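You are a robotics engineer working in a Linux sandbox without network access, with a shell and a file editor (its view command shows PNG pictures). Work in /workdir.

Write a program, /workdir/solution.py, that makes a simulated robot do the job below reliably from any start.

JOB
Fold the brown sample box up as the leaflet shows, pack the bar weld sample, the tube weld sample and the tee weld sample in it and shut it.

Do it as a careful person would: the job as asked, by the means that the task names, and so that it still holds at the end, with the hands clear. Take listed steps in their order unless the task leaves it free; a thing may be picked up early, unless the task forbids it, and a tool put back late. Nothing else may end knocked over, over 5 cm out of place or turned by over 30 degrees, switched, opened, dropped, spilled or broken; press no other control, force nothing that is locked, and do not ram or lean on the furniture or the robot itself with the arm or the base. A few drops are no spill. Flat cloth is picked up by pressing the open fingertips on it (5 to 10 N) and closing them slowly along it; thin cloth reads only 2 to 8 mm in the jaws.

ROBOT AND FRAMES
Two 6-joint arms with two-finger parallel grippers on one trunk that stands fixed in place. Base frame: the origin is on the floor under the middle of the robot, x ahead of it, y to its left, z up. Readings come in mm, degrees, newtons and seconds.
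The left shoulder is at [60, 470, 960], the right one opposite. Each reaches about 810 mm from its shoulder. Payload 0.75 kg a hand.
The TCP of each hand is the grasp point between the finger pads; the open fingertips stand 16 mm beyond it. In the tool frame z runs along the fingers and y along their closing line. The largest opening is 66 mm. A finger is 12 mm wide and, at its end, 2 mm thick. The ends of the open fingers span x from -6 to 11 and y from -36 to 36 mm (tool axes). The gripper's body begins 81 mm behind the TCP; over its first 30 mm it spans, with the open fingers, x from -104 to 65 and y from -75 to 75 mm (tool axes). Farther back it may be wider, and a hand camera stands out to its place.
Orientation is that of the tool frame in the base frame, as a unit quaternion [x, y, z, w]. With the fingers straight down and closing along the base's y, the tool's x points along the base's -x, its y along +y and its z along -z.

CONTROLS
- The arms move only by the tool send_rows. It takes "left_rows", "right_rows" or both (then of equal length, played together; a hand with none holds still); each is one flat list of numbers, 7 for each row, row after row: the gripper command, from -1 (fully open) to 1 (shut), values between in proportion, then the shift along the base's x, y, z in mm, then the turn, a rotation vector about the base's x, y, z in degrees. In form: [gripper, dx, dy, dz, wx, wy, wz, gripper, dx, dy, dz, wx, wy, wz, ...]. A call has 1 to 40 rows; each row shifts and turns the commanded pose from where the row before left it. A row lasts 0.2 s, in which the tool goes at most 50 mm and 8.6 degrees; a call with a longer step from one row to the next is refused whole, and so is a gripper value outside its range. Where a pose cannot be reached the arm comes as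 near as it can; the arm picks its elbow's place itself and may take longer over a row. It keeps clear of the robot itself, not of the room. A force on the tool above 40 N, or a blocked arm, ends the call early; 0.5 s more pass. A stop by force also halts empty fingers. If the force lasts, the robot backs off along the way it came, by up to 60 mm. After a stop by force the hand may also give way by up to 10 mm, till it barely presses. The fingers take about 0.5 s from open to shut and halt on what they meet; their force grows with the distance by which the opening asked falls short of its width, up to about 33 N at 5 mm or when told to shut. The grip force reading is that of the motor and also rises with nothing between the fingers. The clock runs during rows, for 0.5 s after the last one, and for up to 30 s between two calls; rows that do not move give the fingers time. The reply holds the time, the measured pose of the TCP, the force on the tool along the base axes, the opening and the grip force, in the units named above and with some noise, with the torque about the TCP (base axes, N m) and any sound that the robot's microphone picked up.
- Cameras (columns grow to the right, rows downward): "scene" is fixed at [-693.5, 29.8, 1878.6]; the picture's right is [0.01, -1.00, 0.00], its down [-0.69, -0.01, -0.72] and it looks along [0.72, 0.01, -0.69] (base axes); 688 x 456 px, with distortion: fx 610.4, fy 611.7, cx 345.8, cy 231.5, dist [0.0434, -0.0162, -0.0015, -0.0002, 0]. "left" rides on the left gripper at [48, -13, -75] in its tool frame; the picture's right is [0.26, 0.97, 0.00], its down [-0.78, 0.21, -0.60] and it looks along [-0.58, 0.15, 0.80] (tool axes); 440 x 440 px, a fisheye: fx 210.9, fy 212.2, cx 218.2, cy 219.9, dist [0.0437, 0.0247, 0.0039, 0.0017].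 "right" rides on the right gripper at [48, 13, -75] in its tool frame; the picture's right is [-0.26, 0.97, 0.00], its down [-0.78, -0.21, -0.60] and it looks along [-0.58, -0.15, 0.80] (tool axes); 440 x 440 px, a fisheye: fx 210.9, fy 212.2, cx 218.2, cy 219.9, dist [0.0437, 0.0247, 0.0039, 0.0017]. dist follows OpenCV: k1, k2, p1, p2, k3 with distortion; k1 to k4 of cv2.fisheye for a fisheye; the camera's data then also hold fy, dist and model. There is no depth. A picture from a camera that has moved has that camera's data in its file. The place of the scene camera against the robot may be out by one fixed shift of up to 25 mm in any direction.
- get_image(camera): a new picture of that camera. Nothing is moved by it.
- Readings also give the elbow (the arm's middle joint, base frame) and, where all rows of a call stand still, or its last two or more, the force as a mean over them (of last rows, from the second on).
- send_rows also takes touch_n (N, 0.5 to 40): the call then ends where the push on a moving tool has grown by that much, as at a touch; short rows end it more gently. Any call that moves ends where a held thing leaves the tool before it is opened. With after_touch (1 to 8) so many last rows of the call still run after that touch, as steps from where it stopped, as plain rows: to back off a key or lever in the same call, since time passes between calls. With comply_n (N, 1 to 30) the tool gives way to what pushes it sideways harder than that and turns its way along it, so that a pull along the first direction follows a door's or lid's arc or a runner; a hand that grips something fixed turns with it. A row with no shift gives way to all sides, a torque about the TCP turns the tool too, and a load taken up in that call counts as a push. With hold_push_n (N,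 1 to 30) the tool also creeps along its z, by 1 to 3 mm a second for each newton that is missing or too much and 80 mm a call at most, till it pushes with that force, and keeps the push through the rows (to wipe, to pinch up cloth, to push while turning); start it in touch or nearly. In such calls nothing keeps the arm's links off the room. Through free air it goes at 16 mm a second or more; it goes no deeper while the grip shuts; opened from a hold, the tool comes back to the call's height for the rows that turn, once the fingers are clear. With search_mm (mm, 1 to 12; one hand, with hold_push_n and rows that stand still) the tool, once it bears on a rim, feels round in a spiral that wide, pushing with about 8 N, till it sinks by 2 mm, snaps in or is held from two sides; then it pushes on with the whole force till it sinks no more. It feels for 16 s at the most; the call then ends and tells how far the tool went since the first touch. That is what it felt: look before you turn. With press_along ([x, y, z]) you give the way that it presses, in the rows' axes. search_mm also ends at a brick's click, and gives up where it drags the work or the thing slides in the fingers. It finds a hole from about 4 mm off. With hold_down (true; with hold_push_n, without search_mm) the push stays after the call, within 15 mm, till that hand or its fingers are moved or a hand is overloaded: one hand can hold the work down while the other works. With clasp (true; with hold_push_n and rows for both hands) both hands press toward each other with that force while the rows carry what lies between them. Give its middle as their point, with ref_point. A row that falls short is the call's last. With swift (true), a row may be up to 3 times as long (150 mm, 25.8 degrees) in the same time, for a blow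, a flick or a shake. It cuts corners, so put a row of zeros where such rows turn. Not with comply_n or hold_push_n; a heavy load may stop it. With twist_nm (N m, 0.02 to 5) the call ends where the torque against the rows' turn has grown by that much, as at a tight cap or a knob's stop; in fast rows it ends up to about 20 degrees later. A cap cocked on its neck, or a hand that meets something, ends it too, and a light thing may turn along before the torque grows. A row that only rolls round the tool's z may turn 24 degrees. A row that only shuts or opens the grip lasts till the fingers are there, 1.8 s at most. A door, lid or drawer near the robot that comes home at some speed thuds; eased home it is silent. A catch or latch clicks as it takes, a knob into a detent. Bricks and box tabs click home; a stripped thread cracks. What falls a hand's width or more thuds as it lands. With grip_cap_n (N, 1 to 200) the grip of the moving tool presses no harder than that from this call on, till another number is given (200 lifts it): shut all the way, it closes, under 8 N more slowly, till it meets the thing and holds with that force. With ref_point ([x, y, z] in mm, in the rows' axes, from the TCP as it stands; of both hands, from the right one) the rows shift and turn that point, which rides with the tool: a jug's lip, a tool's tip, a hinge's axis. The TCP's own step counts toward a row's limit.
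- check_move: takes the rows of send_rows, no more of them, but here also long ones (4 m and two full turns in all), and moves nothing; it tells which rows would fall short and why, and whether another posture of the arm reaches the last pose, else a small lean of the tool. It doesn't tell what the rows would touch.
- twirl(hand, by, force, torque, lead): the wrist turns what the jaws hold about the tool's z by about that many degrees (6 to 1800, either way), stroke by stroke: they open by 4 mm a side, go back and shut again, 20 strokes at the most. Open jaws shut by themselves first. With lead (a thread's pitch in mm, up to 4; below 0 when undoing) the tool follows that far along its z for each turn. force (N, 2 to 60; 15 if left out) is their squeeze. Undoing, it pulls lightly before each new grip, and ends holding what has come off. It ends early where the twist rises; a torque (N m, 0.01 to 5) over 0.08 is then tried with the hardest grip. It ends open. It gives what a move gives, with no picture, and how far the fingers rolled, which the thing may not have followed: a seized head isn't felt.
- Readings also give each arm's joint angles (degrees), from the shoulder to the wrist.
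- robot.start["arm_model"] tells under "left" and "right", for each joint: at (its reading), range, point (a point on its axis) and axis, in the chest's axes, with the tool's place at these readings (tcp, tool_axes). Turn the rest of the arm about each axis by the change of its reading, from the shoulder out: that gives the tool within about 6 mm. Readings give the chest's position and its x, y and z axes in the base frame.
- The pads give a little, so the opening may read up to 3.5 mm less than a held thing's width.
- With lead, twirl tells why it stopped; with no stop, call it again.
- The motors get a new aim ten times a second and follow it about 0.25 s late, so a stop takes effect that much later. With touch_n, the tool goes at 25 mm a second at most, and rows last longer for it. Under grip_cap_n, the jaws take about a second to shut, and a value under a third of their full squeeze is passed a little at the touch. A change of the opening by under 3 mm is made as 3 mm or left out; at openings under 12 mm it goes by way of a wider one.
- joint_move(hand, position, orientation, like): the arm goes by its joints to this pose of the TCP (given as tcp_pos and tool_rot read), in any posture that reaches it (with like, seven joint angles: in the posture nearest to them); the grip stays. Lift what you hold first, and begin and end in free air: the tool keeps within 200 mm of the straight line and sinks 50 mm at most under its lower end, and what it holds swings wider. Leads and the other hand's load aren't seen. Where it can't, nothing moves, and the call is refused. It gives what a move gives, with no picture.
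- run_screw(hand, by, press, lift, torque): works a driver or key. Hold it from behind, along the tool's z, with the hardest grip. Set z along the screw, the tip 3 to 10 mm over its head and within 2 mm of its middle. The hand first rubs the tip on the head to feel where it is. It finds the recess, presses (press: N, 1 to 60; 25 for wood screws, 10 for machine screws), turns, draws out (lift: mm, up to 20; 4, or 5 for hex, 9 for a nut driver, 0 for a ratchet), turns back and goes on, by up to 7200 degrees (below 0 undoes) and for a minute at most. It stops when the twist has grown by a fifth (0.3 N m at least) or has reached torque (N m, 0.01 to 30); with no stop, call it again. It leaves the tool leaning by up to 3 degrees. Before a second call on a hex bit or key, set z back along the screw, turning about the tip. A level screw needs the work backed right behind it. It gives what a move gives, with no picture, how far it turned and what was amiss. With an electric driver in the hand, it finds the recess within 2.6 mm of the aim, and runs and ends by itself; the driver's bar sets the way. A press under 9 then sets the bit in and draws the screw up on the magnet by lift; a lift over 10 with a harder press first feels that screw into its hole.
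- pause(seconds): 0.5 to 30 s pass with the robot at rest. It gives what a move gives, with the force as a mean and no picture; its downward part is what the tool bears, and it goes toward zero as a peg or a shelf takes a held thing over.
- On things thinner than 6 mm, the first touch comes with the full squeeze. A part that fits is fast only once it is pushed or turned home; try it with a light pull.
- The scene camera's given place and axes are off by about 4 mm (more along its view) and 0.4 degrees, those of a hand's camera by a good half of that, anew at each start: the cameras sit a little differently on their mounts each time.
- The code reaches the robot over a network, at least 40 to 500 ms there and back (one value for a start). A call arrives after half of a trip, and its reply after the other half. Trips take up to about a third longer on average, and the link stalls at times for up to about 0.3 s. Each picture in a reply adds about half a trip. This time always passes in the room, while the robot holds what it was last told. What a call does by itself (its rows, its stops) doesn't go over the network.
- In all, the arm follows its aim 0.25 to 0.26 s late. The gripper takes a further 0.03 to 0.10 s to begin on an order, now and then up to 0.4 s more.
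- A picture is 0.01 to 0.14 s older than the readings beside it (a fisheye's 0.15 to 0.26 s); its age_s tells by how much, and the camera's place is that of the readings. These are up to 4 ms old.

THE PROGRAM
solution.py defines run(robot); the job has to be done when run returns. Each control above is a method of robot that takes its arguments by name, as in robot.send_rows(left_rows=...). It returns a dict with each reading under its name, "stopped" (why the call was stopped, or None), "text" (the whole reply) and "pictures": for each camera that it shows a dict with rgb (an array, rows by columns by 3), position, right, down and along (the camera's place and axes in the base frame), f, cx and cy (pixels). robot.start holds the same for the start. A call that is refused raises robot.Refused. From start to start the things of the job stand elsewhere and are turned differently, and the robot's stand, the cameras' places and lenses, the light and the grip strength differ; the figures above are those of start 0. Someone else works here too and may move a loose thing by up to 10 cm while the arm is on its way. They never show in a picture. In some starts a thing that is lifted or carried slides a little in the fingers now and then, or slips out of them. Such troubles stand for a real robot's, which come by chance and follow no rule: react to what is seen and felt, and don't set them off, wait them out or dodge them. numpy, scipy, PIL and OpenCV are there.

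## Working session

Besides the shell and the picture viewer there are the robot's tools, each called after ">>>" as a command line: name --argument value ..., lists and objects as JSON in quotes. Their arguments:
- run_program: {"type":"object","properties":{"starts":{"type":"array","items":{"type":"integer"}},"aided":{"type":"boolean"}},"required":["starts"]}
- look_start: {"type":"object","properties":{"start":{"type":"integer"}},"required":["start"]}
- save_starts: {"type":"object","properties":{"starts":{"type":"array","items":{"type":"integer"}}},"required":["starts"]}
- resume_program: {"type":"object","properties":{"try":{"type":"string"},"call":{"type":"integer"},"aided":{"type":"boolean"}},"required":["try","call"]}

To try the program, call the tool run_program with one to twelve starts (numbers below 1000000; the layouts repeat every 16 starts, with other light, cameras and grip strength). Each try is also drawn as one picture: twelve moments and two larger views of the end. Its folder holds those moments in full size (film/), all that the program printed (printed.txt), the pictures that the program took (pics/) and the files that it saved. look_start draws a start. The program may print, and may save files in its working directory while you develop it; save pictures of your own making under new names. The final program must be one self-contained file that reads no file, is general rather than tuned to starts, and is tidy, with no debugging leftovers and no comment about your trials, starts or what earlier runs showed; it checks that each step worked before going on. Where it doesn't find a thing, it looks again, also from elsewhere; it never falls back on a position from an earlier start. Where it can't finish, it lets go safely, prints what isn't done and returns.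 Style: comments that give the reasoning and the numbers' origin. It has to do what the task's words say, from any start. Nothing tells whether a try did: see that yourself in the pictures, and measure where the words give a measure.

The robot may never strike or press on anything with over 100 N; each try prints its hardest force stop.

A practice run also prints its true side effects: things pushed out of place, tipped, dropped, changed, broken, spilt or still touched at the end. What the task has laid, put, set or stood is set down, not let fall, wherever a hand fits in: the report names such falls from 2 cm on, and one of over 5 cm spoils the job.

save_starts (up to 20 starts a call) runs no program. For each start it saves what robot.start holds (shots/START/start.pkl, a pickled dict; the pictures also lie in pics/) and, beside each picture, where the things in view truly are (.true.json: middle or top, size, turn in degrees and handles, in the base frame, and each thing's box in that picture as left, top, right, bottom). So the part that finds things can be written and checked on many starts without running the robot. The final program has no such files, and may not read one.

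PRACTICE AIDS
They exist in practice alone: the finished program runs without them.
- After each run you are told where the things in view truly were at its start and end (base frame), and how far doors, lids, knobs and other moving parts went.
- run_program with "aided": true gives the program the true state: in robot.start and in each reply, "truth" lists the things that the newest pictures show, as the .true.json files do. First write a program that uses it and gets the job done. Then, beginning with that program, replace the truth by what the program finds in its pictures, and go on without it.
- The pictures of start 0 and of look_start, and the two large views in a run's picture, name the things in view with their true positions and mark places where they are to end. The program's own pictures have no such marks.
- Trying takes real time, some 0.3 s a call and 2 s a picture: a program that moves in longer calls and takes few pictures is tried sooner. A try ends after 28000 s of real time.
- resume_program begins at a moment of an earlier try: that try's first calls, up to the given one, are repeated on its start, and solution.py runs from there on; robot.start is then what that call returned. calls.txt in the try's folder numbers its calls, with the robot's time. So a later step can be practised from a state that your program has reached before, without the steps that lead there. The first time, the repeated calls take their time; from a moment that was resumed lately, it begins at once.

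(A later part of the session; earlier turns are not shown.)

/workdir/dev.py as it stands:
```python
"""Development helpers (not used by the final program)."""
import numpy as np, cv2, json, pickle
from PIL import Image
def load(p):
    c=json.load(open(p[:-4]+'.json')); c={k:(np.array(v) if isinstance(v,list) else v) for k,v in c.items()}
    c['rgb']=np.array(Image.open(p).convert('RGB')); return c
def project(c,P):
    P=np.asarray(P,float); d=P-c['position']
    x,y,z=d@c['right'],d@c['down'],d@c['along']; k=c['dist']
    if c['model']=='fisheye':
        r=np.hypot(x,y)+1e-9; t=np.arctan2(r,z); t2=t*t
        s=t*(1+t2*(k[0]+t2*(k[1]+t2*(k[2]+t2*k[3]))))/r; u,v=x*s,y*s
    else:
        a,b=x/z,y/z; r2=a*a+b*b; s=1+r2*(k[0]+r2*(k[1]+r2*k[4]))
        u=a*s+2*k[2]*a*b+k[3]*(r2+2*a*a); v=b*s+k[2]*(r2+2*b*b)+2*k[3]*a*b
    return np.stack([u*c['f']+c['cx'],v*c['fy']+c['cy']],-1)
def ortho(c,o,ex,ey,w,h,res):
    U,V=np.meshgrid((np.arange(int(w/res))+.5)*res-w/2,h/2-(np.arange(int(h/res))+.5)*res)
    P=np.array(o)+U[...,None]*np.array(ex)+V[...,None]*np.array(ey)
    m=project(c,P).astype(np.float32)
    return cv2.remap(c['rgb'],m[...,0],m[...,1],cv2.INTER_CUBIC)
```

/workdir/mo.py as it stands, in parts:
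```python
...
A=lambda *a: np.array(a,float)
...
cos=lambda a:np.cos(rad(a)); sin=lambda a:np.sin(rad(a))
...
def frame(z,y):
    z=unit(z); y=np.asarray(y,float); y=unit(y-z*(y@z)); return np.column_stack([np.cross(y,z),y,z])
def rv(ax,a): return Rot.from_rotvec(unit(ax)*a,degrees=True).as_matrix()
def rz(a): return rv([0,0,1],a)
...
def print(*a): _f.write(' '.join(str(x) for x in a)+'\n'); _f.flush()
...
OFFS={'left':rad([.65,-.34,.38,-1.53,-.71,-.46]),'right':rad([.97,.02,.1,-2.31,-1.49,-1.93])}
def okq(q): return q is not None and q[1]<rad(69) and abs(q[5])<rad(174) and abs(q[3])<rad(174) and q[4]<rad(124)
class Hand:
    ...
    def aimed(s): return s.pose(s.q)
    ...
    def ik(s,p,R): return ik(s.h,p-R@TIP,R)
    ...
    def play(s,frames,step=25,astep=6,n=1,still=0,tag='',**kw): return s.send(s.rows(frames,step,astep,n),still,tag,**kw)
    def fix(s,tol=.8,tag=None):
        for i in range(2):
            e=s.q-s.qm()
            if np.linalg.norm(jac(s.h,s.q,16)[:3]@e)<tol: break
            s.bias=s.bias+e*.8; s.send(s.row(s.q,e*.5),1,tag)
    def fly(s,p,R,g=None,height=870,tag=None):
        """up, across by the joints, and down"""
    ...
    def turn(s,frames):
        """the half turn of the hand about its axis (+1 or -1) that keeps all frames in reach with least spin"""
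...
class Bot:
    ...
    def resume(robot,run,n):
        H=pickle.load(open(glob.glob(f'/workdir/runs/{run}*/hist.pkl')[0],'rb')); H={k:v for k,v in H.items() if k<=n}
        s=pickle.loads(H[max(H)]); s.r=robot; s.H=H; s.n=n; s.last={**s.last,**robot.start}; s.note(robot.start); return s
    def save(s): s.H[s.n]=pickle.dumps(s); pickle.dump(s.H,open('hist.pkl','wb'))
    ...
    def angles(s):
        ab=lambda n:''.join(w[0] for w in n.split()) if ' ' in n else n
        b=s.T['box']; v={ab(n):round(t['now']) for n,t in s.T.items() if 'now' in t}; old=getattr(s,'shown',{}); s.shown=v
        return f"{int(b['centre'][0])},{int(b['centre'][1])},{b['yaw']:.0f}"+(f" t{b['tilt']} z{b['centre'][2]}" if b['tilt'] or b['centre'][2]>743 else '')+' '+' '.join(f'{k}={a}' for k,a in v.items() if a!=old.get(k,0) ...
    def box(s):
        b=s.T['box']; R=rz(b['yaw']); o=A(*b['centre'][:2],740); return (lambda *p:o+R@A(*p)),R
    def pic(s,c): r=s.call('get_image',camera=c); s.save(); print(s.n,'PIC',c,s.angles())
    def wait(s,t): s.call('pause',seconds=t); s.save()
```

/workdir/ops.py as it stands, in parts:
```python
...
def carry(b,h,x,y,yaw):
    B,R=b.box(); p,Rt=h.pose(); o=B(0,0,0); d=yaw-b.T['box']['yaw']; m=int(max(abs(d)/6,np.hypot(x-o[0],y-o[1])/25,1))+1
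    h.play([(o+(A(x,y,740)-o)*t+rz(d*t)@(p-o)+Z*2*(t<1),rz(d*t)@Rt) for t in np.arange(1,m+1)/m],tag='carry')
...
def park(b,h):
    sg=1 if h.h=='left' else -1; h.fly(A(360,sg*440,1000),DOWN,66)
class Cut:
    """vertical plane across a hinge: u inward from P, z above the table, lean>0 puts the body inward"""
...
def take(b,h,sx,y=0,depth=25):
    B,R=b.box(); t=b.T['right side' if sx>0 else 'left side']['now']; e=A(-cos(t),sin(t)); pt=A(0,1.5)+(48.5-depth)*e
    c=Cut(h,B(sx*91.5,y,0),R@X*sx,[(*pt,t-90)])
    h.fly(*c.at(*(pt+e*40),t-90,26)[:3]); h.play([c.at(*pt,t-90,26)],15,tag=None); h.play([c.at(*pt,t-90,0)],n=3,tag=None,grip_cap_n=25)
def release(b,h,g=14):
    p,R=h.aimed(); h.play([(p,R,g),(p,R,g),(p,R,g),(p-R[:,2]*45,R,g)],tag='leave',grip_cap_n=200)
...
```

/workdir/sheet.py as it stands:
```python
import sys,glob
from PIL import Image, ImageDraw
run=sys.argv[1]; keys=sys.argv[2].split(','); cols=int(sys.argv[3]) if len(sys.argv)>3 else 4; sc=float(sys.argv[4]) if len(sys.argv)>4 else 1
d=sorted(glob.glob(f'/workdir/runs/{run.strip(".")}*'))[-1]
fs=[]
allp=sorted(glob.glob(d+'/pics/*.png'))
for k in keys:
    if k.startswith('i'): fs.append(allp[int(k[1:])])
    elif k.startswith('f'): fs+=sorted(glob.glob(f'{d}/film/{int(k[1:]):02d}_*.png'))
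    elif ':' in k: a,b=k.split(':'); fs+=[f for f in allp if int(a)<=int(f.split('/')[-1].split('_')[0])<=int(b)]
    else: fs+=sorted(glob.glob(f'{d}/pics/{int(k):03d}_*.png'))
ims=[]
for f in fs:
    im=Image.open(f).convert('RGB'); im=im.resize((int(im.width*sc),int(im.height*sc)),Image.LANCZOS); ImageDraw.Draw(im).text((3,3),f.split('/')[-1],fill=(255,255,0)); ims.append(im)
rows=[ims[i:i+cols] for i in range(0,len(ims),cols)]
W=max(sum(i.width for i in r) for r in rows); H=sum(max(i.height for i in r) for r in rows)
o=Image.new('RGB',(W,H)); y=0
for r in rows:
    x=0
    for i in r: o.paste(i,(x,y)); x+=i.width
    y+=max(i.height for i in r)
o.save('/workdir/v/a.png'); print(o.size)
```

View /workdir/v/a.png

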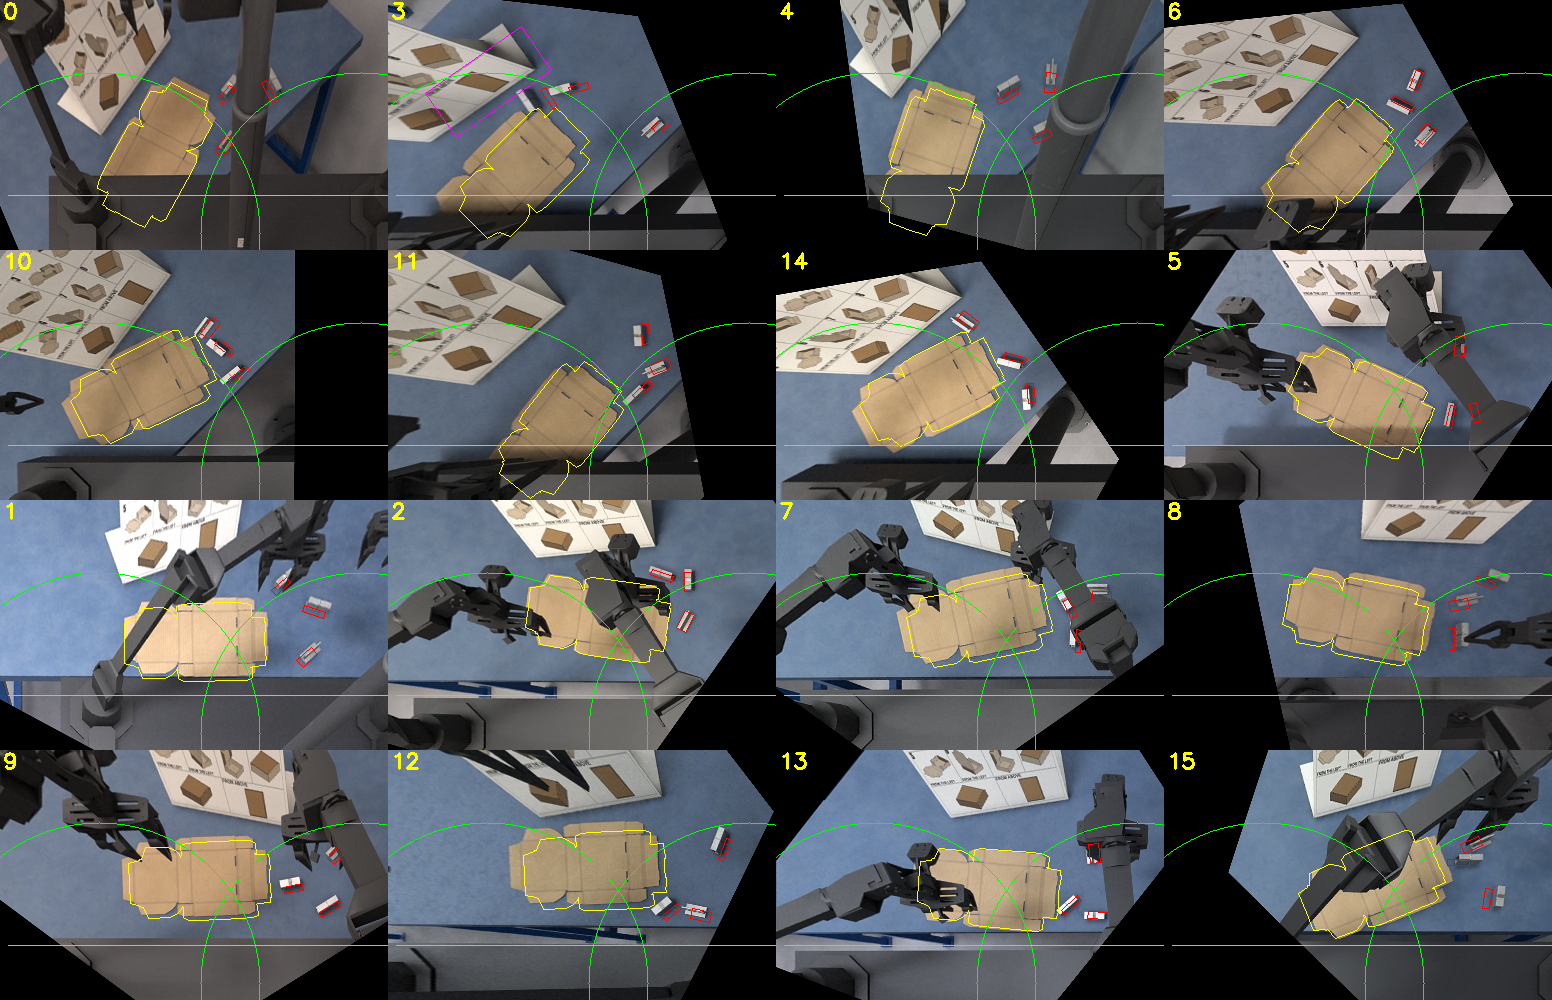

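```bash
cd /workdir; python3 maps.py | sed -e "s/\.0//g; s/, /,/g; s/'//g" | cut -c1-140; python3 - <<'E'
from PIL import Image
import glob
ims=[Image.open(glob.glob(f'shots/{s}/pics/*scene.png')[0]).convert('RGB') for s in (0,3,4,11)]
o=Image.new('RGB',(1376,912))
for i,im in enumerate(ims): o.paste(im.resize((688,456)),((i%2)*688,(i//2)*456)); print(im.size)
o.save('v/a.png')
E
```

```text
0 [283,299] -118 [(bar ,[558,15],141),(tube,[570,-138],-153),(tee ,[372,21],-37)]
3 [321,294] 45 [(bar ,[582,143],106),(tube,[545,249],34),(tee ,[452,-155],-48),(leaf,[606,467],-55)]
4 [380,250] 71 [(bar ,[409,-130],116),(tube,[552,-5],-60),(tee ,[602,-158],-4)]
6 [352,190] 49 [(bar ,[613,-79],-22),(tube,[525,-29],65),(tee ,[419,-110],-42)]
10 [433,253] 26 [(bar ,[548,21],-129),(tube,[452,-31],-51),(tee ,[618,71],143)]
11 [302,171] 51 [(bar ,[596,-97],4),(tube,[395,-86],-46),(tee ,[481,-150],-67)]
14 [424,208] 27 [(bar ,[385,-89],5),(tube,[510,-32],75),(tee ,[646,136],55)]
5 [324,59] -24 [(bar ,[313,-291],-168),(tube,[298,-203],168),(tee ,[554,-235],178)]
1 [388,59] 1 [(bar ,[589,-182],-49),(tube,[497,-300],-108),(tee ,[334,-276],-48)]
2 [468,6] -8 [(bar ,[605,-251],0),(tube,[627,-157],-109),(tee ,[462,-240],-28)]
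7 [474,31] 12 [(bar ,[509,-228],30),(tube,[392,-259],177),(tee ,[554,-343],-90)]
8 [462,74] -11 [(bar ,[601,-328],69),(tube,[398,-207],180),(tee ,[522,-233],-79)]
9 [430,42] 2 [(bar ,[401,-226],-79),(tube,[325,-355],122),(tee ,[524,-385],137)]
12 [466,16] 3 [(bar ,[317,-193],-50),(tube,[539,-382],159),(tee ,[305,-298],79)]
13 [397,-6] -5 [(bar ,[304,-328],88),(tube,[341,-233],131),(tee ,[527,-316],-174)]
15 [436,19] 22 [(bar ,[364,-335],-7),(tube,[495,-231],-89),(tee ,[558,-277],-66)]
(688, 456)
(688, 456)
(688, 456)
(688, 456)
```

View /workdir/v/a.png

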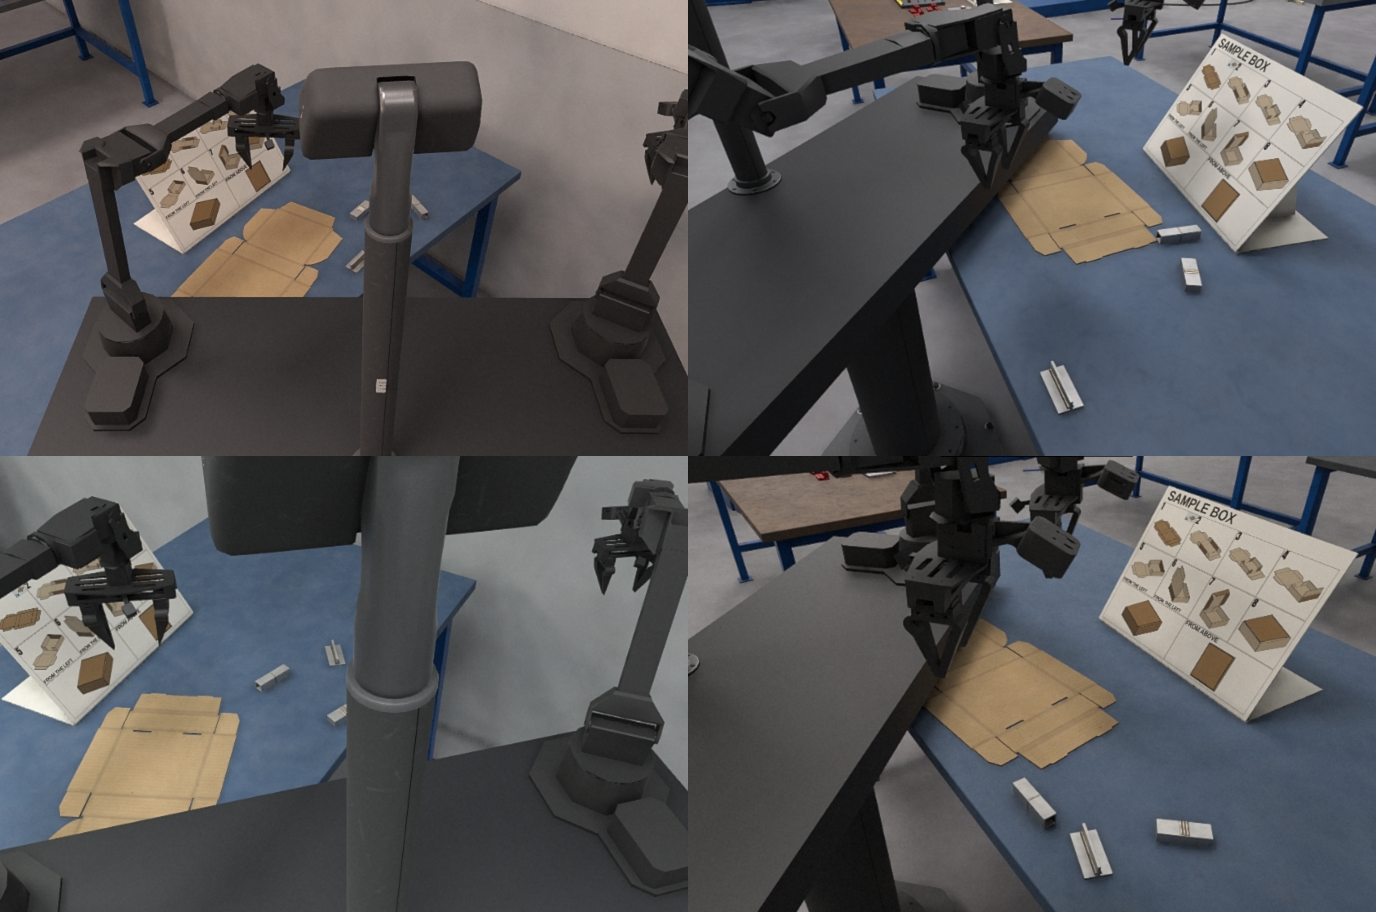

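```bash
cd /workdir; cat >> ops.py <<'E'
def finish(b,h,P,n,L,t0,top=150,hold=5,depth=14,N=9):
    rho=L-depth; e=lambda t:A(-cos(t),sin(t)); m=lambda t:A(-sin(t),-cos(t)); pt=lambda t:A(0,1.5)+rho*e(t)
    c=Cut(h,P,n,[(*pt(t0),t0-90),(*pt(110),20),(*pt(135),42)])
    h.fly(*c.at(*(pt(t0)+e(t0)*30),t0-90,30)[:3]); h.play([c.at(*pt(t0),t0-90,30)],15,tag=None); h.fix()
    h.play([c.at(*pt(t0),t0-90,0)],n=3,tag=None,grip_cap_n=200); F=lambda t:(0,-N*np.clip((t-70)/40,0,1))
    h.play([c.at(*pt(t),t-90,0,F=F(t)) for t in np.linspace(t0,132,11)],tag='roll')
    h.play([c.at(*(pt(t)+1.5*m(t)),42-6*s,3+13*s,-1,F=F(t)) for s in np.linspace(0,1,7)[1:] for t in [132+(top-132)*s]],tag='push'); b.wait(hold); print('held',b.angles())
    h.play([c.at(*(pt(t)+2*m(t)),min(36,t-90),16,-1) for t in np.linspace(top,90,7)[1:]]+[c.at(*(pt(84)+4*m(84)),0,24,-1),c.at(*(pt(84)+A(0,40)+4*m(84)),0,24,-1)],tag='back')
def tilt(b,h,sx=-1,y=25,top=92):
    B,R=b.box(); p=B(sx*91.5,y,20); H=B(0,81.5,1.5); ax=-R@X; R0=rv(ax,-42)@frame(-Z,R@X)
    at=lambda a,R0:(H+rv(ax,a)@(p-H),rv(ax,a)@R0); sg=h.turn([at(a,R0) for a in (0,45,top)]); R0=R0*[sg,sg,1]
    h.fly(p-R0[:,2]*60,R0,24); h.play([(p,R0)],15,tag=None); h.fix(); h.play([(p,R0,0)],n=3,tag='grip',grip_cap_n=200)
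    for a0,a1 in ((0,30),(30,60),(60,top)): h.play([(*at(a,R0),0,-Z*3) for a in np.linspace(a0,a1,7)[1:]],tag=f'tilt {a1}')
    b.pic('scene'); b.wait(5); print('held',b.angles())
    h.play([at(a,R0) for a in np.linspace(top,0,16)[1:]],astep=7,tag='down'); h.play([(p,R0,16)],n=3,tag=None); h.play([(p-R0[:,2]*60,R0,16)],tag='leave')
E
cat > exp.py <<'E'
from ops import *
def run(robot):
    b=Bot.resume(robot,'043',506); h=b.L; r=b.R
    take(b,h,-1); carry(b,h,390,130,0); release(b,h); b.pic('scene')
    B,R=b.box(); finish(b,h,B(87,220,0),R@X,40,b.T['right lid wing']['now']); b.pic('scene')
    tilt(b,h); park(b,h); b.pic('scene')
E
```

```text
(no output)
```

>>> resume_program --try "043_start1" --call 506 --aided true

```text
start 1: the program ran to its end; ended at 914 s after 30 calls; force stops 1, the hardest at 40 N; side effects: none; picture: runs/044_start1/film.png
truly, at the start (base frame, mm): brown sample box middle [388.0, 59.0, 741.0], turned 1.0 degrees; bar weld sample middle [589.0, -182.0, 748.0], turned -49.0 degrees; brown sample box inside top [388.0, 60.0, 743.0], turned 1.0 degrees; tube weld sample middle [497.0, -300.0, 750.0], turned -108.0 degrees; tee weld sample middle [334.0, -276.0, 750.0], turned -48.0 degrees; brown sample box left side middle [272.0, 57.0, 741.0], turned to 0.0 degrees (shut 90.0, open 0.0); brown sample box left front ear middle [274.0, -51.0, 741.0], turned to -0.0 degrees (shut 90.0, open 0.0); brown sample box front wall middle [390.0, -47.0, 741.0], turned to -0.0 degrees (shut 90.0, open 0.0); brown sample box wall top middle [390.0, -75.0, 741.0], turned to -0.0 degrees (shut 90.0, open 0.0); brown sample box inner wall middle [390.0, -101.0, 741.0], turned to 0.0 degrees (shut 90.0, open 0.0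); brown sample box left back ear middle [271.0, 162.0, 741.0], turned to 0.0 degrees (shut 90.0, open 0.0); brown sample box back wall middle [386.0, 164.0, 741.0], turned to -0.0 degrees (shut 90.0, open 0.0); brown sample box right side middle [504.0, 60.0, 741.0], turned to 0.0 degrees (shut 90.0, open 0.0); brown sample box right front ear middle [505.0, -47.0, 741.0], turned to -0.0 degrees (shut 90.0, open 0.0); brown sample box left lid wing middle [279.0, 266.0, 741.0], turned to 0.0 degrees (shut 90.0, open 0.0); brown sample box right back ear middle [502.0, 166.0, 741.0], turned to 0.0 degrees (shut 90.0, open 0.0)
truly, at the end (base frame, mm): brown sample box middle [384.0, 131.0, 741.0], turned 3.0 degrees; bar weld sample middle [589.0, -182.0, 748.0], turned -49.0 degrees; brown sample box inside top [384.0, 132.0, 743.0], turned 3.0 degrees; tube weld sample middle [497.0, -300.0, 750.0], turned -108.0 degrees; tee weld sample middle [334.0, -276.0, 750.0], turned -48.0 degrees; brown sample box lid flap middle [373.0, 363.0, 881.0], turned to 79.9 degrees (shut 90.0, open 0.0); brown sample box lid middle [376.0, 311.0, 817.0], turned to -0.6 degrees (shut 90.0, open 0.0); brown sample box left lid wing middle [289.0, 299.0, 834.0], turned to 89.1 degrees (shut 90.0, open 0.0); brown sample box right lid wing middle [465.0, 306.0, 834.0], turned to 84.1 degrees (shut 90.0, open 0.0); brown sample box back wall middle [379.0, 231.0, 756.0], turned to 37.7 degrees (shut 90.0, open 0.0); brown sample box left back ear middle [315.0, 208.0, 766.0], turned to 85.5 degrees (shut 90.0, open 0.0); brown sample box right back ear middle [445.0, 214.0, 766.0], turned to 84.6 degrees (shut 90.0, open 0.0); brown sample box left side middle [292.0, 126.0, 766.0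], turned to 89.6 degrees (shut 90.0, open 0.0); brown sample box right side middle [475.0, 135.0, 766.0], turned to 88.9 degrees (shut 90.0, open 0.0); brown sample box wall top middle [387.0, 52.0, 790.0], turned to 84.7 degrees (shut 90.0, open 0.0)
truly, parts that move: brown sample box left side turns from 90 (shut) to 0 (open) degrees: 0 at the start, 0 to 89.6 on the way, 89.6 at the end; brown sample box left front ear turns from 90 (shut) to 0 (open) degrees: -0 at the start, -0 to -0 on the way, -0 at the end; brown sample box front wall turns from 90 (shut) to 0 (open) degrees: -0 at the start, -0 to 89.4 on the way, 89.4 at the end; brown sample box wall top turns from 90 (shut) to 0 (open) degrees: -0 at the start, -0 to 85.2 on the way, 84.7 at the end; brown sample box inner wall turns from 90 (shut) to 0 (open) degrees: 0 at the start, 0 to 94.4 on the way, 94.4 at the end; brown sample box left back ear turns from 90 (shut) to 0 (open) degrees: 0 at the start, 0 to 90.1 on the way, 85.5 at the end; brown sample box back wall turns from 90 (shut) to 0 (open) degrees: -0 at the start, -0.2 to 90.6 on the way, 37.7 at the end; brown sample box right side turns from 90 (shut) to 0 (open) degrees: 0 at the start, 0 to 88.9 on the way, 88.9 at the end
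```

```bash
cd /workdir; ./o | cut -c1-130; python3 sheet.py 044 i-2,i-1 2 1
```

```text
510 l carry err [0.3 -0.5 -0.3] 0d F [5 -8 -3] gap 1.7 | 391,128,0 
511 l leave err [1.0 -0.9 -2.8] 1d F [0 0 -6] gap 13.7 | 391,129,-1 
512 PIC scene 391,129,-1 
518 l roll err [-0.5 0.8 -1.0 ] 1d F [-1 0 13] gap 1.7 | 391,132,0 rlw=132
519 l push err [-1.1 1.4 -0.9] 0d F [-1 0 0] gap 16.8 | 390,132,0 rlw=147
held 390,132,0 
521 l back err [-0.9 0.1 0.1] 0d F [-1 -1 -5] gap 24.1 | 387,129,3 rlw=84
522 PIC scene 387,129,3 
526 l grip err [0.3 -0.0 -0.2] 0d F [5 -12 -1] gap 1.7 | 385,129,2 
527 l tilt 30 err [-0.7 0.1 0.7] 1d F [4 -9 0] gap 1.7 | 383,139,2 t29 z783.0 bw=28 lid=2
528 l tilt 60 err [-1.7 1.1 0.2] 1d F [5 -7 -2] gap 1.7 | 381,169,1 t59 z812.0 lbe=87 bw=58 rbe=87 lid=1
529 l tilt 92 err [-1.0 -0.9 1.1] 1d F [2 -2 9] gap 1.7 | 379,210,1 t91 z823.0 lbe=90 bw=91 rbe=90 lid=0
530 PIC scene 379,211,1 t91 z824.0 lid=1
held 379,211,2 t91 z824.0 
532 l down err [-1.4 1.4 1.3] 0d F [-5 11 5] gap 1.7 | 384,131,3 t1 z742.0 ls=90 lbe=86 bw=38 rbe=84 lid=0
534 l leave err [-0.1 0.6 -0.5] 0d F [-6 15 2] gap 15.7 | 384,131,3 rbe=85 lid=-1
536 PIC scene 384,131,3 
(1376, 456)
```

View /workdir/v/a.png

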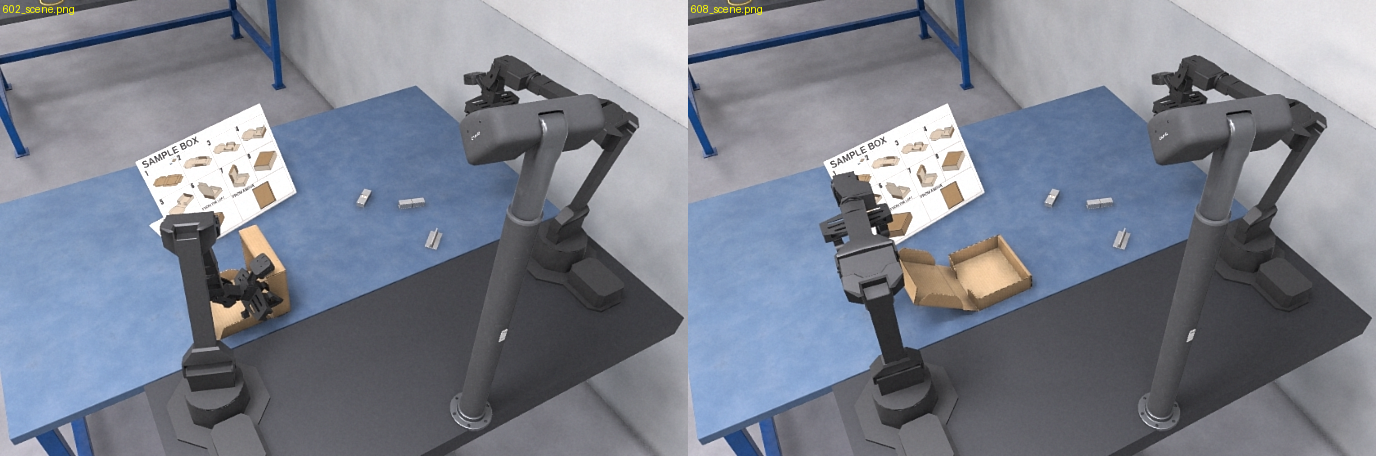

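```bash
cd /workdir
cat >> ops.py <<'E'
def pack(b,h,name,x,w,z):
    t=b.T[name]; p=A(*t['centre'][:2],740+z); B,R=b.box(); q=B(x,0,3+z); best=None
    for l in (0,10,-10,20,-20):
        for s1 in (0,180):
            for s2 in (0,180):
                R0=rz(t['yaw']+s1)@rv(Y,l)@DOWN; R1=R@rz(90+s2)@rv(Y,l)@DOWN; Q=[h.ik(p,R0),h.ik(q,R1),h.ik(p+Z*130,R0),h.ik(q+Z*130,R1)]
                if all(okq(a) for a in Q):
                    c=abs(l)*5+deg(abs(Q[0][5])+abs(Q[1][5]))*.3
                    if best is None or c<best[0]: best=(c,R0,R1)
    c,R0,R1=best; h.fly(p+Z*90,R0,w+25); b.pic(h.h); h.play([(p,R0)],15,tag=None); h.fix(); h.play([(p,R0,0)],n=4,tag='grip',grip_cap_n=200)
    h.fly(q+Z*6,R1,0); h.fix(); h.play([(q,R1)],n=2,still=1,tag='set'); g=h.gap+10; h.play([(q,R1,g)],n=3,tag=None); h.play([(q+Z*130,R1)],tag='up'); b.pic(h.h)
def lidpt(bw,lid,s,off):
    e=lambda t:A(-cos(t),sin(t)); a=bw+lid
    return A(0,1.5)+48.2*e(bw)+s*e(a)+off*A(-sin(a),-cos(a))
def shut(b,h,x=0):
    B,R=b.box(); t=b.T['back wall']['now']; c=Cut(h,B(x,81.5,0),R@Y,[(-140,90,-25),(0,175,10),(125,52,25)])
    def at(a,l,g=66,off=1.5,F=(0,0),s=125): return c.at(*lidpt(min(a,90),max(0,a-90),s,off),l,g,-1,F=F)
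    p,Rt,g,_=at(t,-25,off=14); h.fly(p-Rt[:,2]*70,Rt,66,height=980); h.play([(p,Rt)],15,tag=None); h.fix()
    lean=lambda a:np.interp(a,[35,90,130,160],[-25,10,35,25])
    for a0,a1 in ((t,90),(90,115),(115,135),(135,152)): h.play([at(a,lean(a)) for a in np.linspace(a0,a1,9)[1:]],tag=f'lid {a1}')
    b.pic(h.h); h.play([at(156,25,38)],n=4,tag='guide'); h.play([at(162,25,33),at(168,25,30)],3,tag='enter'); b.pic(h.h)
    h.play([at(170,12,40),at(172,0,60)],4,tag='free'); h.play([at(180,-10,66,F=(0,-8))],3,still=3,tag='press'); h.play([at(180,-10,66,F=(0,-16))],n=2,still=5,tag='press'); b.pic(h.h); b.wait(5)
    print('held',b.angles()); p,Rt=h.aimed(); h.play([(p+Z*80,Rt)],10,tag='up'); b.wait(10); b.pic('scene'); b.wait(20); b.pic(h.h)
E
cat > exp.py <<'E'
from ops import *
def run(robot):
    b=Bot.resume(robot,'044',536); h=b.L; r=b.R
    take(b,h,-1,-20); carry(b,h,385,10,0); release(b,h); park(b,h); b.pic('scene')
    pack(b,r,'tee weld sample',0,6,9); pack(b,r,'bar weld sample',-47,25,4); pack(b,r,'tube weld sample',47,20,5); park(b,r); b.pic('scene')
    shut(b,h); park(b,h); b.pic('scene')
E
```

```text
(no output)
```

>>> resume_program --try "044_start1" --call 536 --aided true

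```text
start 1: the program ran to its end; ended at 998 s after 50 calls; force stops 0; side effects: none; picture: runs/045_start1/film.png
truly, at the start (base frame, mm): brown sample box middle [388.0, 59.0, 741.0], turned 1.0 degrees; bar weld sample middle [589.0, -182.0, 748.0], turned -49.0 degrees; brown sample box inside top [388.0, 60.0, 743.0], turned 1.0 degrees; tube weld sample middle [497.0, -300.0, 750.0], turned -108.0 degrees; tee weld sample middle [334.0, -276.0, 750.0], turned -48.0 degrees; brown sample box left side middle [272.0, 57.0, 741.0], turned to 0.0 degrees (shut 90.0, open 0.0); brown sample box left front ear middle [274.0, -51.0, 741.0], turned to -0.0 degrees (shut 90.0, open 0.0); brown sample box front wall middle [390.0, -47.0, 741.0], turned to -0.0 degrees (shut 90.0, open 0.0); brown sample box wall top middle [390.0, -75.0, 741.0], turned to -0.0 degrees (shut 90.0, open 0.0); brown sample box inner wall middle [390.0, -101.0, 741.0], turned to 0.0 degrees (shut 90.0, open 0.0); brown sample box left back ear middle [271.0, 162.0, 741.0], turned to 0.0 degrees (shut 90.0, open 0.0); brown sample box back wall middle [386.0, 164.0, 741.0], turned to -0.0 degrees (shut 90.0, open 0.0); brown sample box right side middle [504.0, 60.0, 741.0], turned to 0.0 degrees (shut 90.0, open 0.0); brown sample box right front ear middle [505.0, -47.0, 741.0], turned to -0.0 degrees (shut 90.0, open 0.0); brown sample box left lid wing middle [279.0, 266.0, 741.0], turned to 0.0 degrees (shut 90.0, open 0.0); brown sample box right back ear middle [502.0, 166.0, 741.0], turned to 0.0 degrees (shut 90.0, open 0.0)
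truly, at the end (base frame, mm): brown sample box middle [386.0, 10.0, 741.0], turned 1.0 degrees; bar weld sample middle [557.0, -162.0, 748.0], turned -46.0 degrees; brown sample box inside top [386.0, 12.0, 743.0], turned 1.0 degrees; tube weld sample middle [429.0, 12.0, 753.0], turned -89.0 degrees; tee weld sample middle [369.0, -2.0, 753.0], turned 91.0 degrees; brown sample box lid flap middle [383.0, 243.0, 880.0], turned to 79.9 degrees (shut 90.0, open 0.0); brown sample box lid middle [384.0, 191.0, 817.0], turned to -0.7 degrees (shut 90.0, open 0.0); brown sample box left lid wing middle [297.0, 182.0, 833.0], turned to 89.1 degrees (shut 90.0, open 0.0); brown sample box right lid wing middle [473.0, 184.0, 833.0], turned to 84.1 degrees (shut 90.0, open 0.0); brown sample box back wall middle [385.0, 111.0, 756.0], turned to 37.5 degrees (shut 90.0, open 0.0); brown sample box left back ear middle [320.0, 90.0, 766.0], turned to 85.5 degrees (shut 90.0, open 0.0); brown sample box wall top middle [386.0, -68.0, 790.0], turned to 84.7 degrees (shut 90.0, open 0.0); brown sample box right back ear middle [450.0, 92.0, 766.0], turned to 84.5 degrees (shut 90.0, open 0.0); brown sample box front wall middle [386.0, -72.0, 766.0], turned to 89.4 degrees (shut 90.0, open 0.0); brown sample box inner wall middle [386.0, -65.0, 767.0], turned to 94.5 degrees (shut 90.0, open 0.0)
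truly, parts that move: brown sample box left side turns from 90 (shut) to 0 (open) degrees: 0 at the start, 0 to 89.6 on the way, 89.5 at the end; brown sample box left front ear turns from 90 (shut) to 0 (open) degrees: -0 at the start, -0 to 89.6 on the way, 89.6 at the end; brown sample box front wall turns from 90 (shut) to 0 (open) degrees: -0 at the start, -0 to 89.4 on the way, 89.4 at the end; brown sample box wall top turns from 90 (shut) to 0 (open) degrees: -0 at the start, -0 to 84.9 on the way, 84.7 at the end; brown sample box inner wall turns from 90 (shut) to 0 (open) degrees: 0 at the start, 0 to 94.5 on the way, 94.5 at the end; brown sample box left back ear turns from 90 (shut) to 0 (open) degrees: 0 at the start, 0 to 90.1 on the way, 85.5 at the end; brown sample box back wall turns from 90 (shut) to 0 (open) degrees: -0 at the start, -0.1 to 90.6 on the way, 37.5 at the end; brown sample box right side turns from 90 (shut) to 0 (open) degrees: 0 at the start, 0 to 88.9 on the way, 88.9 at the end
```

```bash
cd /workdir; ./o | cut -c1-150; ls runs/045*/pics
```

```text
540 l carry err [0.1 0.5 0.8] 0d F [-5 14 5] gap 1.7 | 385,11,0 
541 l leave err [-0.1 0.3 -3.7] 1d F [1 -1 -5] gap 13.7 | 386,10,1 rbe=84
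543 PIC scene 386,10,1 
545 PIC right 386,10,1 
549 r grip err [-1.0 -0.2 0.4] 0d F [-5 -1 5] gap 3.4 | 386,10,1 
SHORT ['right hand out of reach, approached as far as the arm can: row 21 (row 21: the arm is stretched; short by 12.0 mm and 6.0 degrees)']
553 r set err [-15.1 -13.6 7.1] 1d F [2 2 4] gap 3.4 | 386,10,1 
555 r up err [5.7 16.7 -3.8] 3d F [-8 -10 1] gap 13.4 | 386,10,1 
556 PIC right 386,10,1 
SHORT ['right hand out of reach, approached as far as the arm can: row 1 (row 1: the arm is stretched; short by 21.0 mm and 2.0 degrees)']
560 PIC right 386,10,1 
564 r grip err [7.7 0.0 13.7] 2d F [-4 -2 29] gap 0.0 | 386,10,1 
568 r set err [0.2 0.9 1.6] 0d F [0 0 4] gap 0.0 | 386,10,1 
570 r up err [-0.3 -1.0 0.3] 1d F [1 1 -6] gap 10.4 | 386,10,1 
571 PIC right 386,10,1 
573 PIC right 386,10,1 
577 r grip err [-1.2 0.1 -0.2] 1d F [-2 -1 0] gap 19.0 | 386,10,1 
581 r set err [-2.0 -1.4 -0.3] 0d F [-8 -9 3] gap 19.0 | 386,10,1 
583 r up err [-0.0 -0.1 3.2] 1d F [2 0 -6] gap 29.1 | 386,10,1 
584 PIC right 386,10,1 
586 PIC scene 386,10,1 
^^^^^^^^^
 File "/workdir/ops.py", line 52, in __init__
 s.sg=h.turn([s.at(u,z,l)[:2] for u,z,l in keys])
 ~~~~~~^^^^^^^^^^^^^^^^^^^^^^^^^^^^^^^^^^^^^
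 File "/workdir/mo.py", line 87, in turn
 if best is None: raise RuntimeError(f'no reach {s.h} {[(p,None if s.ik(p,R) is None else deg(s.ik(p,R))) for p,R in frames]}')
 ^^^^^^^^^^^^^^^^^^^^^^^^^^^^^^^^^^^^^^^^^^^^^^^^^^^^^^^^^^^^^^^^^^^^^^^^^^^^^^^^^^^^^^^^^^^^^^^^^^^^^^^^^^^^^
RuntimeError: no reach left [(array([382.1, 231.5, 830.0 ]), array([-24.5, 15.5, 118.2, -35.8, 40.7, 0.9])), (array([384.6, 91.5, 915.0 ]), array([-51

611_scene.json
611_scene.png
618_scene.json
618_scene.png
620_right.json
620_right.png
631_right.json
631_right.png
635_right.json
635_right.png
646_right.json
646_right.png
648_right.json
648_right.png
660_right.json
660_right.png
662_scene.json
662_scene.png
```

```bash
cd /workdir; python3 sheet.py 045 620,635,648,660 4 0.9; cat > exp.py <<'E'
from ops import *
def run(robot):
    b=Bot.resume(robot,'045',586); h=b.L; r=b.R
    pack(b,r,'bar weld sample',-55,25,4); park(b,r)
    take(b,h,-1,-20); carry(b,h,385,200,0); release(b,h); b.pic('scene')
    shut(b,h); park(b,h); b.pic('scene')
E
sed -i 's/def okq(q): return q is not None and q\[1\]<rad(69)/def okq(q): return q is not None and q[2]>rad(36) and q[1]<rad(69)/' mo.py; python3 - <<'E'
from kin import *
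for r in (560,580,590,599):
    q=ik('right',np.array([60+r,-470,745.]),np.diag([-1.,1,-1])); print(r,None if q is None else np.degrees(q).round())
E
```

```text
(1584, 396)
560 [ 0. 58. 56.  0. 66.  0.]
580 [ 0. 64. 45.  0. 72.  0.]
590 [ 0. 67. 37.  0. 75.  0.]
599 [ 0. 72. 28.  0. 80.  0.]
```

View /workdir/v/a.png

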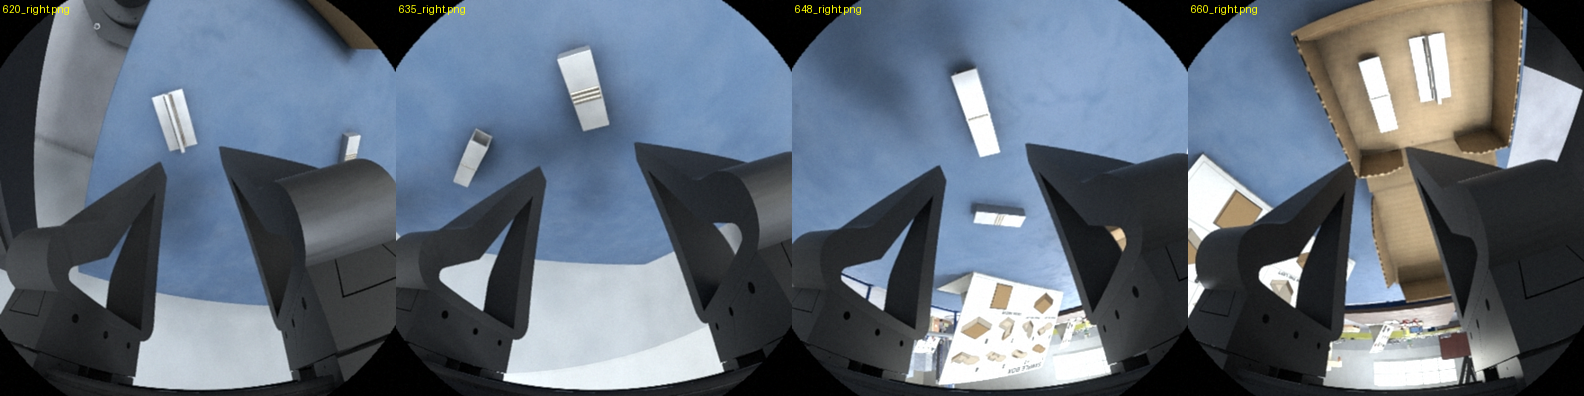

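>>> resume_program --try "045_start1" --call 586 --aided true

```text
start 1: the program ran to its end; ended at 1105 s after 44 calls; force stops 0; side effects: none; picture: runs/046_start1/film.png
truly, at the start (base frame, mm): brown sample box middle [388.0, 59.0, 741.0], turned 1.0 degrees; bar weld sample middle [589.0, -182.0, 748.0], turned -49.0 degrees; brown sample box inside top [388.0, 60.0, 743.0], turned 1.0 degrees; tube weld sample middle [497.0, -300.0, 750.0], turned -108.0 degrees; tee weld sample middle [334.0, -276.0, 750.0], turned -48.0 degrees; brown sample box left side middle [272.0, 57.0, 741.0], turned to 0.0 degrees (shut 90.0, open 0.0); brown sample box left front ear middle [274.0, -51.0, 741.0], turned to -0.0 degrees (shut 90.0, open 0.0); brown sample box front wall middle [390.0, -47.0, 741.0], turned to -0.0 degrees (shut 90.0, open 0.0); brown sample box wall top middle [390.0, -75.0, 741.0], turned to -0.0 degrees (shut 90.0, open 0.0); brown sample box inner wall middle [390.0, -101.0, 741.0], turned to 0.0 degrees (shut 90.0, open 0.0); brown sample box left back ear middle [271.0, 162.0, 741.0], turned to 0.0 degrees (shut 90.0, open 0.0); brown sample box back wall middle [386.0, 164.0, 741.0], turned to -0.0 degrees (shut 90.0, open 0.0); brown sample box right side middle [504.0, 60.0, 741.0], turned to 0.0 degrees (shut 90.0, open 0.0); brown sample box right front ear middle [505.0, -47.0, 741.0], turned to -0.0 degrees (shut 90.0, open 0.0); brown sample box left lid wing middle [279.0, 266.0, 741.0], turned to 0.0 degrees (shut 90.0, open 0.0); brown sample box right back ear middle [502.0, 166.0, 741.0], turned to 0.0 degrees (shut 90.0, open 0.0)
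truly, at the end (base frame, mm): brown sample box middle [362.0, -116.0, 741.0], turned -5.0 degrees; bar weld sample middle [309.0, -102.0, 751.0], turned 86.0 degrees; brown sample box inside top [362.0, -114.0, 743.0], turned -5.0 degrees; tube weld sample middle [408.0, -111.0, 753.0], turned -95.0 degrees; tee weld sample middle [348.0, -120.0, 753.0], turned 85.0 degrees; brown sample box wall top middle [355.0, -194.0, 790.0], turned to 84.1 degrees (shut 90.0, open 0.0); brown sample box lid flap middle [383.0, 148.0, 831.0], turned to 85.1 degrees (shut 90.0, open 0.0); brown sample box front wall middle [355.0, -198.0, 766.0], turned to 89.4 degrees (shut 90.0, open 0.0); brown sample box right front ear middle [418.0, -199.0, 766.0], turned to 89.6 degrees (shut 90.0, open 0.0); brown sample box inner wall middle [356.0, -191.0, 767.0], turned to 95.0 degrees (shut 90.0, open 0.0); brown sample box left front ear middle [293.0, -189.0, 766.0], turned to 89.6 degrees (shut 90.0, open 0.0); brown sample box right side middle [453.0, -124.0, 766.0], turned to 88.9 degrees (shut 90.0, open 0.0); brown sample box left lid wing middle [290.0, 85.0, 804.0], turned to 89.0 degrees (shut 90.0, open 0.0); brown sample box lid middle [378.0, 81.0, 786.0], turned to -2.6 degrees (shut 90.0, open 0.0); brown sample box left side middle [270.0, -109.0, 766.0], turned to 88.9 degrees (shut 90.0, open 0.0); brown sample box right lid wing middle [466.0, 71.0, 804.0], turned to 84.1 degrees (shut 90.0, open 0.0)
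truly, parts that move: brown sample box left side turns from 90 (shut) to 0 (open) degrees: 0 at the start, 0 to 89.6 on the way, 88.9 at the end; brown sample box left front ear turns from 90 (shut) to 0 (open) degrees: -0 at the start, -0 to 89.6 on the way, 89.6 at the end; brown sample box front wall turns from 90 (shut) to 0 (open) degrees: -0 at the start, -0 to 89.4 on the way, 89.4 at the end; brown sample box wall top turns from 90 (shut) to 0 (open) degrees: -0 at the start, -0 to 84.7 on the way, 84.1 at the end; brown sample box inner wall turns from 90 (shut) to 0 (open) degrees: 0 at the start, 0 to 95 on the way, 95 at the end; brown sample box left back ear turns from 90 (shut) to 0 (open) degrees: 0 at the start, 0 to 86.7 on the way, 85.9 at the end; brown sample box back wall turns from 90 (shut) to 0 (open) degrees: -0 at the start, -0 to 56.3 on the way, 22.5 at the end; brown sample box right side turns from 90 (shut) to 0 (open) degrees: 0 at the start, 0 to 88.9 on the way, 88.9 at the end
```

```bash
cd /workdir; ./o | cut -c1-150; python3 sheet.py 046 i-6,i-5,i-4,i-2,i-1 3 1
```

```text
588 PIC right 386,10,1 wt=84 iw=95
592 r grip err [0.3 0.5 -2.1] 0d F [6 4 0] gap 24.4 | 386,10,1 
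596 r set err [-1.3 1.4 1.0 ] 0d F [-3 -5 2] gap 24.4 | 385,10,1 ls=89
598 r up err [-0.7 -1.2 3.5] 0d F [0 0 -5] gap 34.4 | 381,9,0 
599 PIC right 381,9,0 
604 l carry err [-0.6 -2.1 -0.8] 1d F [5 -8 -4] gap 1.7 | 385,196,0 
605 l leave err [-1.3 -1.4 -4.5] 1d F [0 1 -7] gap 13.7 | 385,196,0 
606 PIC scene 385,196,0 
611 l lid 90 err [-3.2 1.8 1.7] 1d F [-7 8 1] gap 66.1 | 378,96,-1 lbe=87 bw=56 rbe=87 lid=2 lf=89
612 l lid 115 err [-2.1 1.8 0.3] 1d F [-7 11 1] gap 66.1 | 374,26,-2 lbe=86 bw=50 rbe=86 lf=93
613 l lid 135 err [-3.4 1.7 -0.3] 1d F [-8 13 3] gap 66.1 | 369,-38,-3 bw=41 rbe=85 lid=0
614 l lid 152 err [-2.1 1.1 -0.9] 1d F [-2 5 3] gap 66.1 | 364,-84,-4 bw=32 lid=-1
615 PIC left 364,-84,-4 
616 l guide err [-4.9 -3.7 -1.6] 1d F [10 -12 -4] gap 38.6 | 362,-100,-4 bw=30 lid=-2 lf=85
617 l enter err [-3.2 1.1 -0.3] 1d F [-9 12 4] gap 30.5 | 362,-112,-5 bw=21 lid=-1 lf=96
618 PIC left 362,-112,-5 
619 l free err [-4.5 -3.4 -1.5] 1d F [9 -10 -3] gap 59.9 | 362,-116,-5 bw=27 lid=-3 lf=85
620 l press err [-8.9 1.9 -9.9] 2d F [8 -8 -4] gap 64.1 | 362,-116,-5 bw=22
621 l press err [-12.7 6.1 -13.8] 3d F [2 -3 0] gap 64.1 | 362,-116,-5 bw=20
622 PIC left 362,-116,-5 
held 362,-116,-5 
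624 l up err [-3.5 -1.7 -2.8] 1d F [0 -1 -5] gap 64.1 | 362,-116,-5 bw=22
626 PIC scene 362,-116,-5 
628 PIC left 362,-116,-5 
630 PIC scene 362,-116,-5 
(1320, 896)
```

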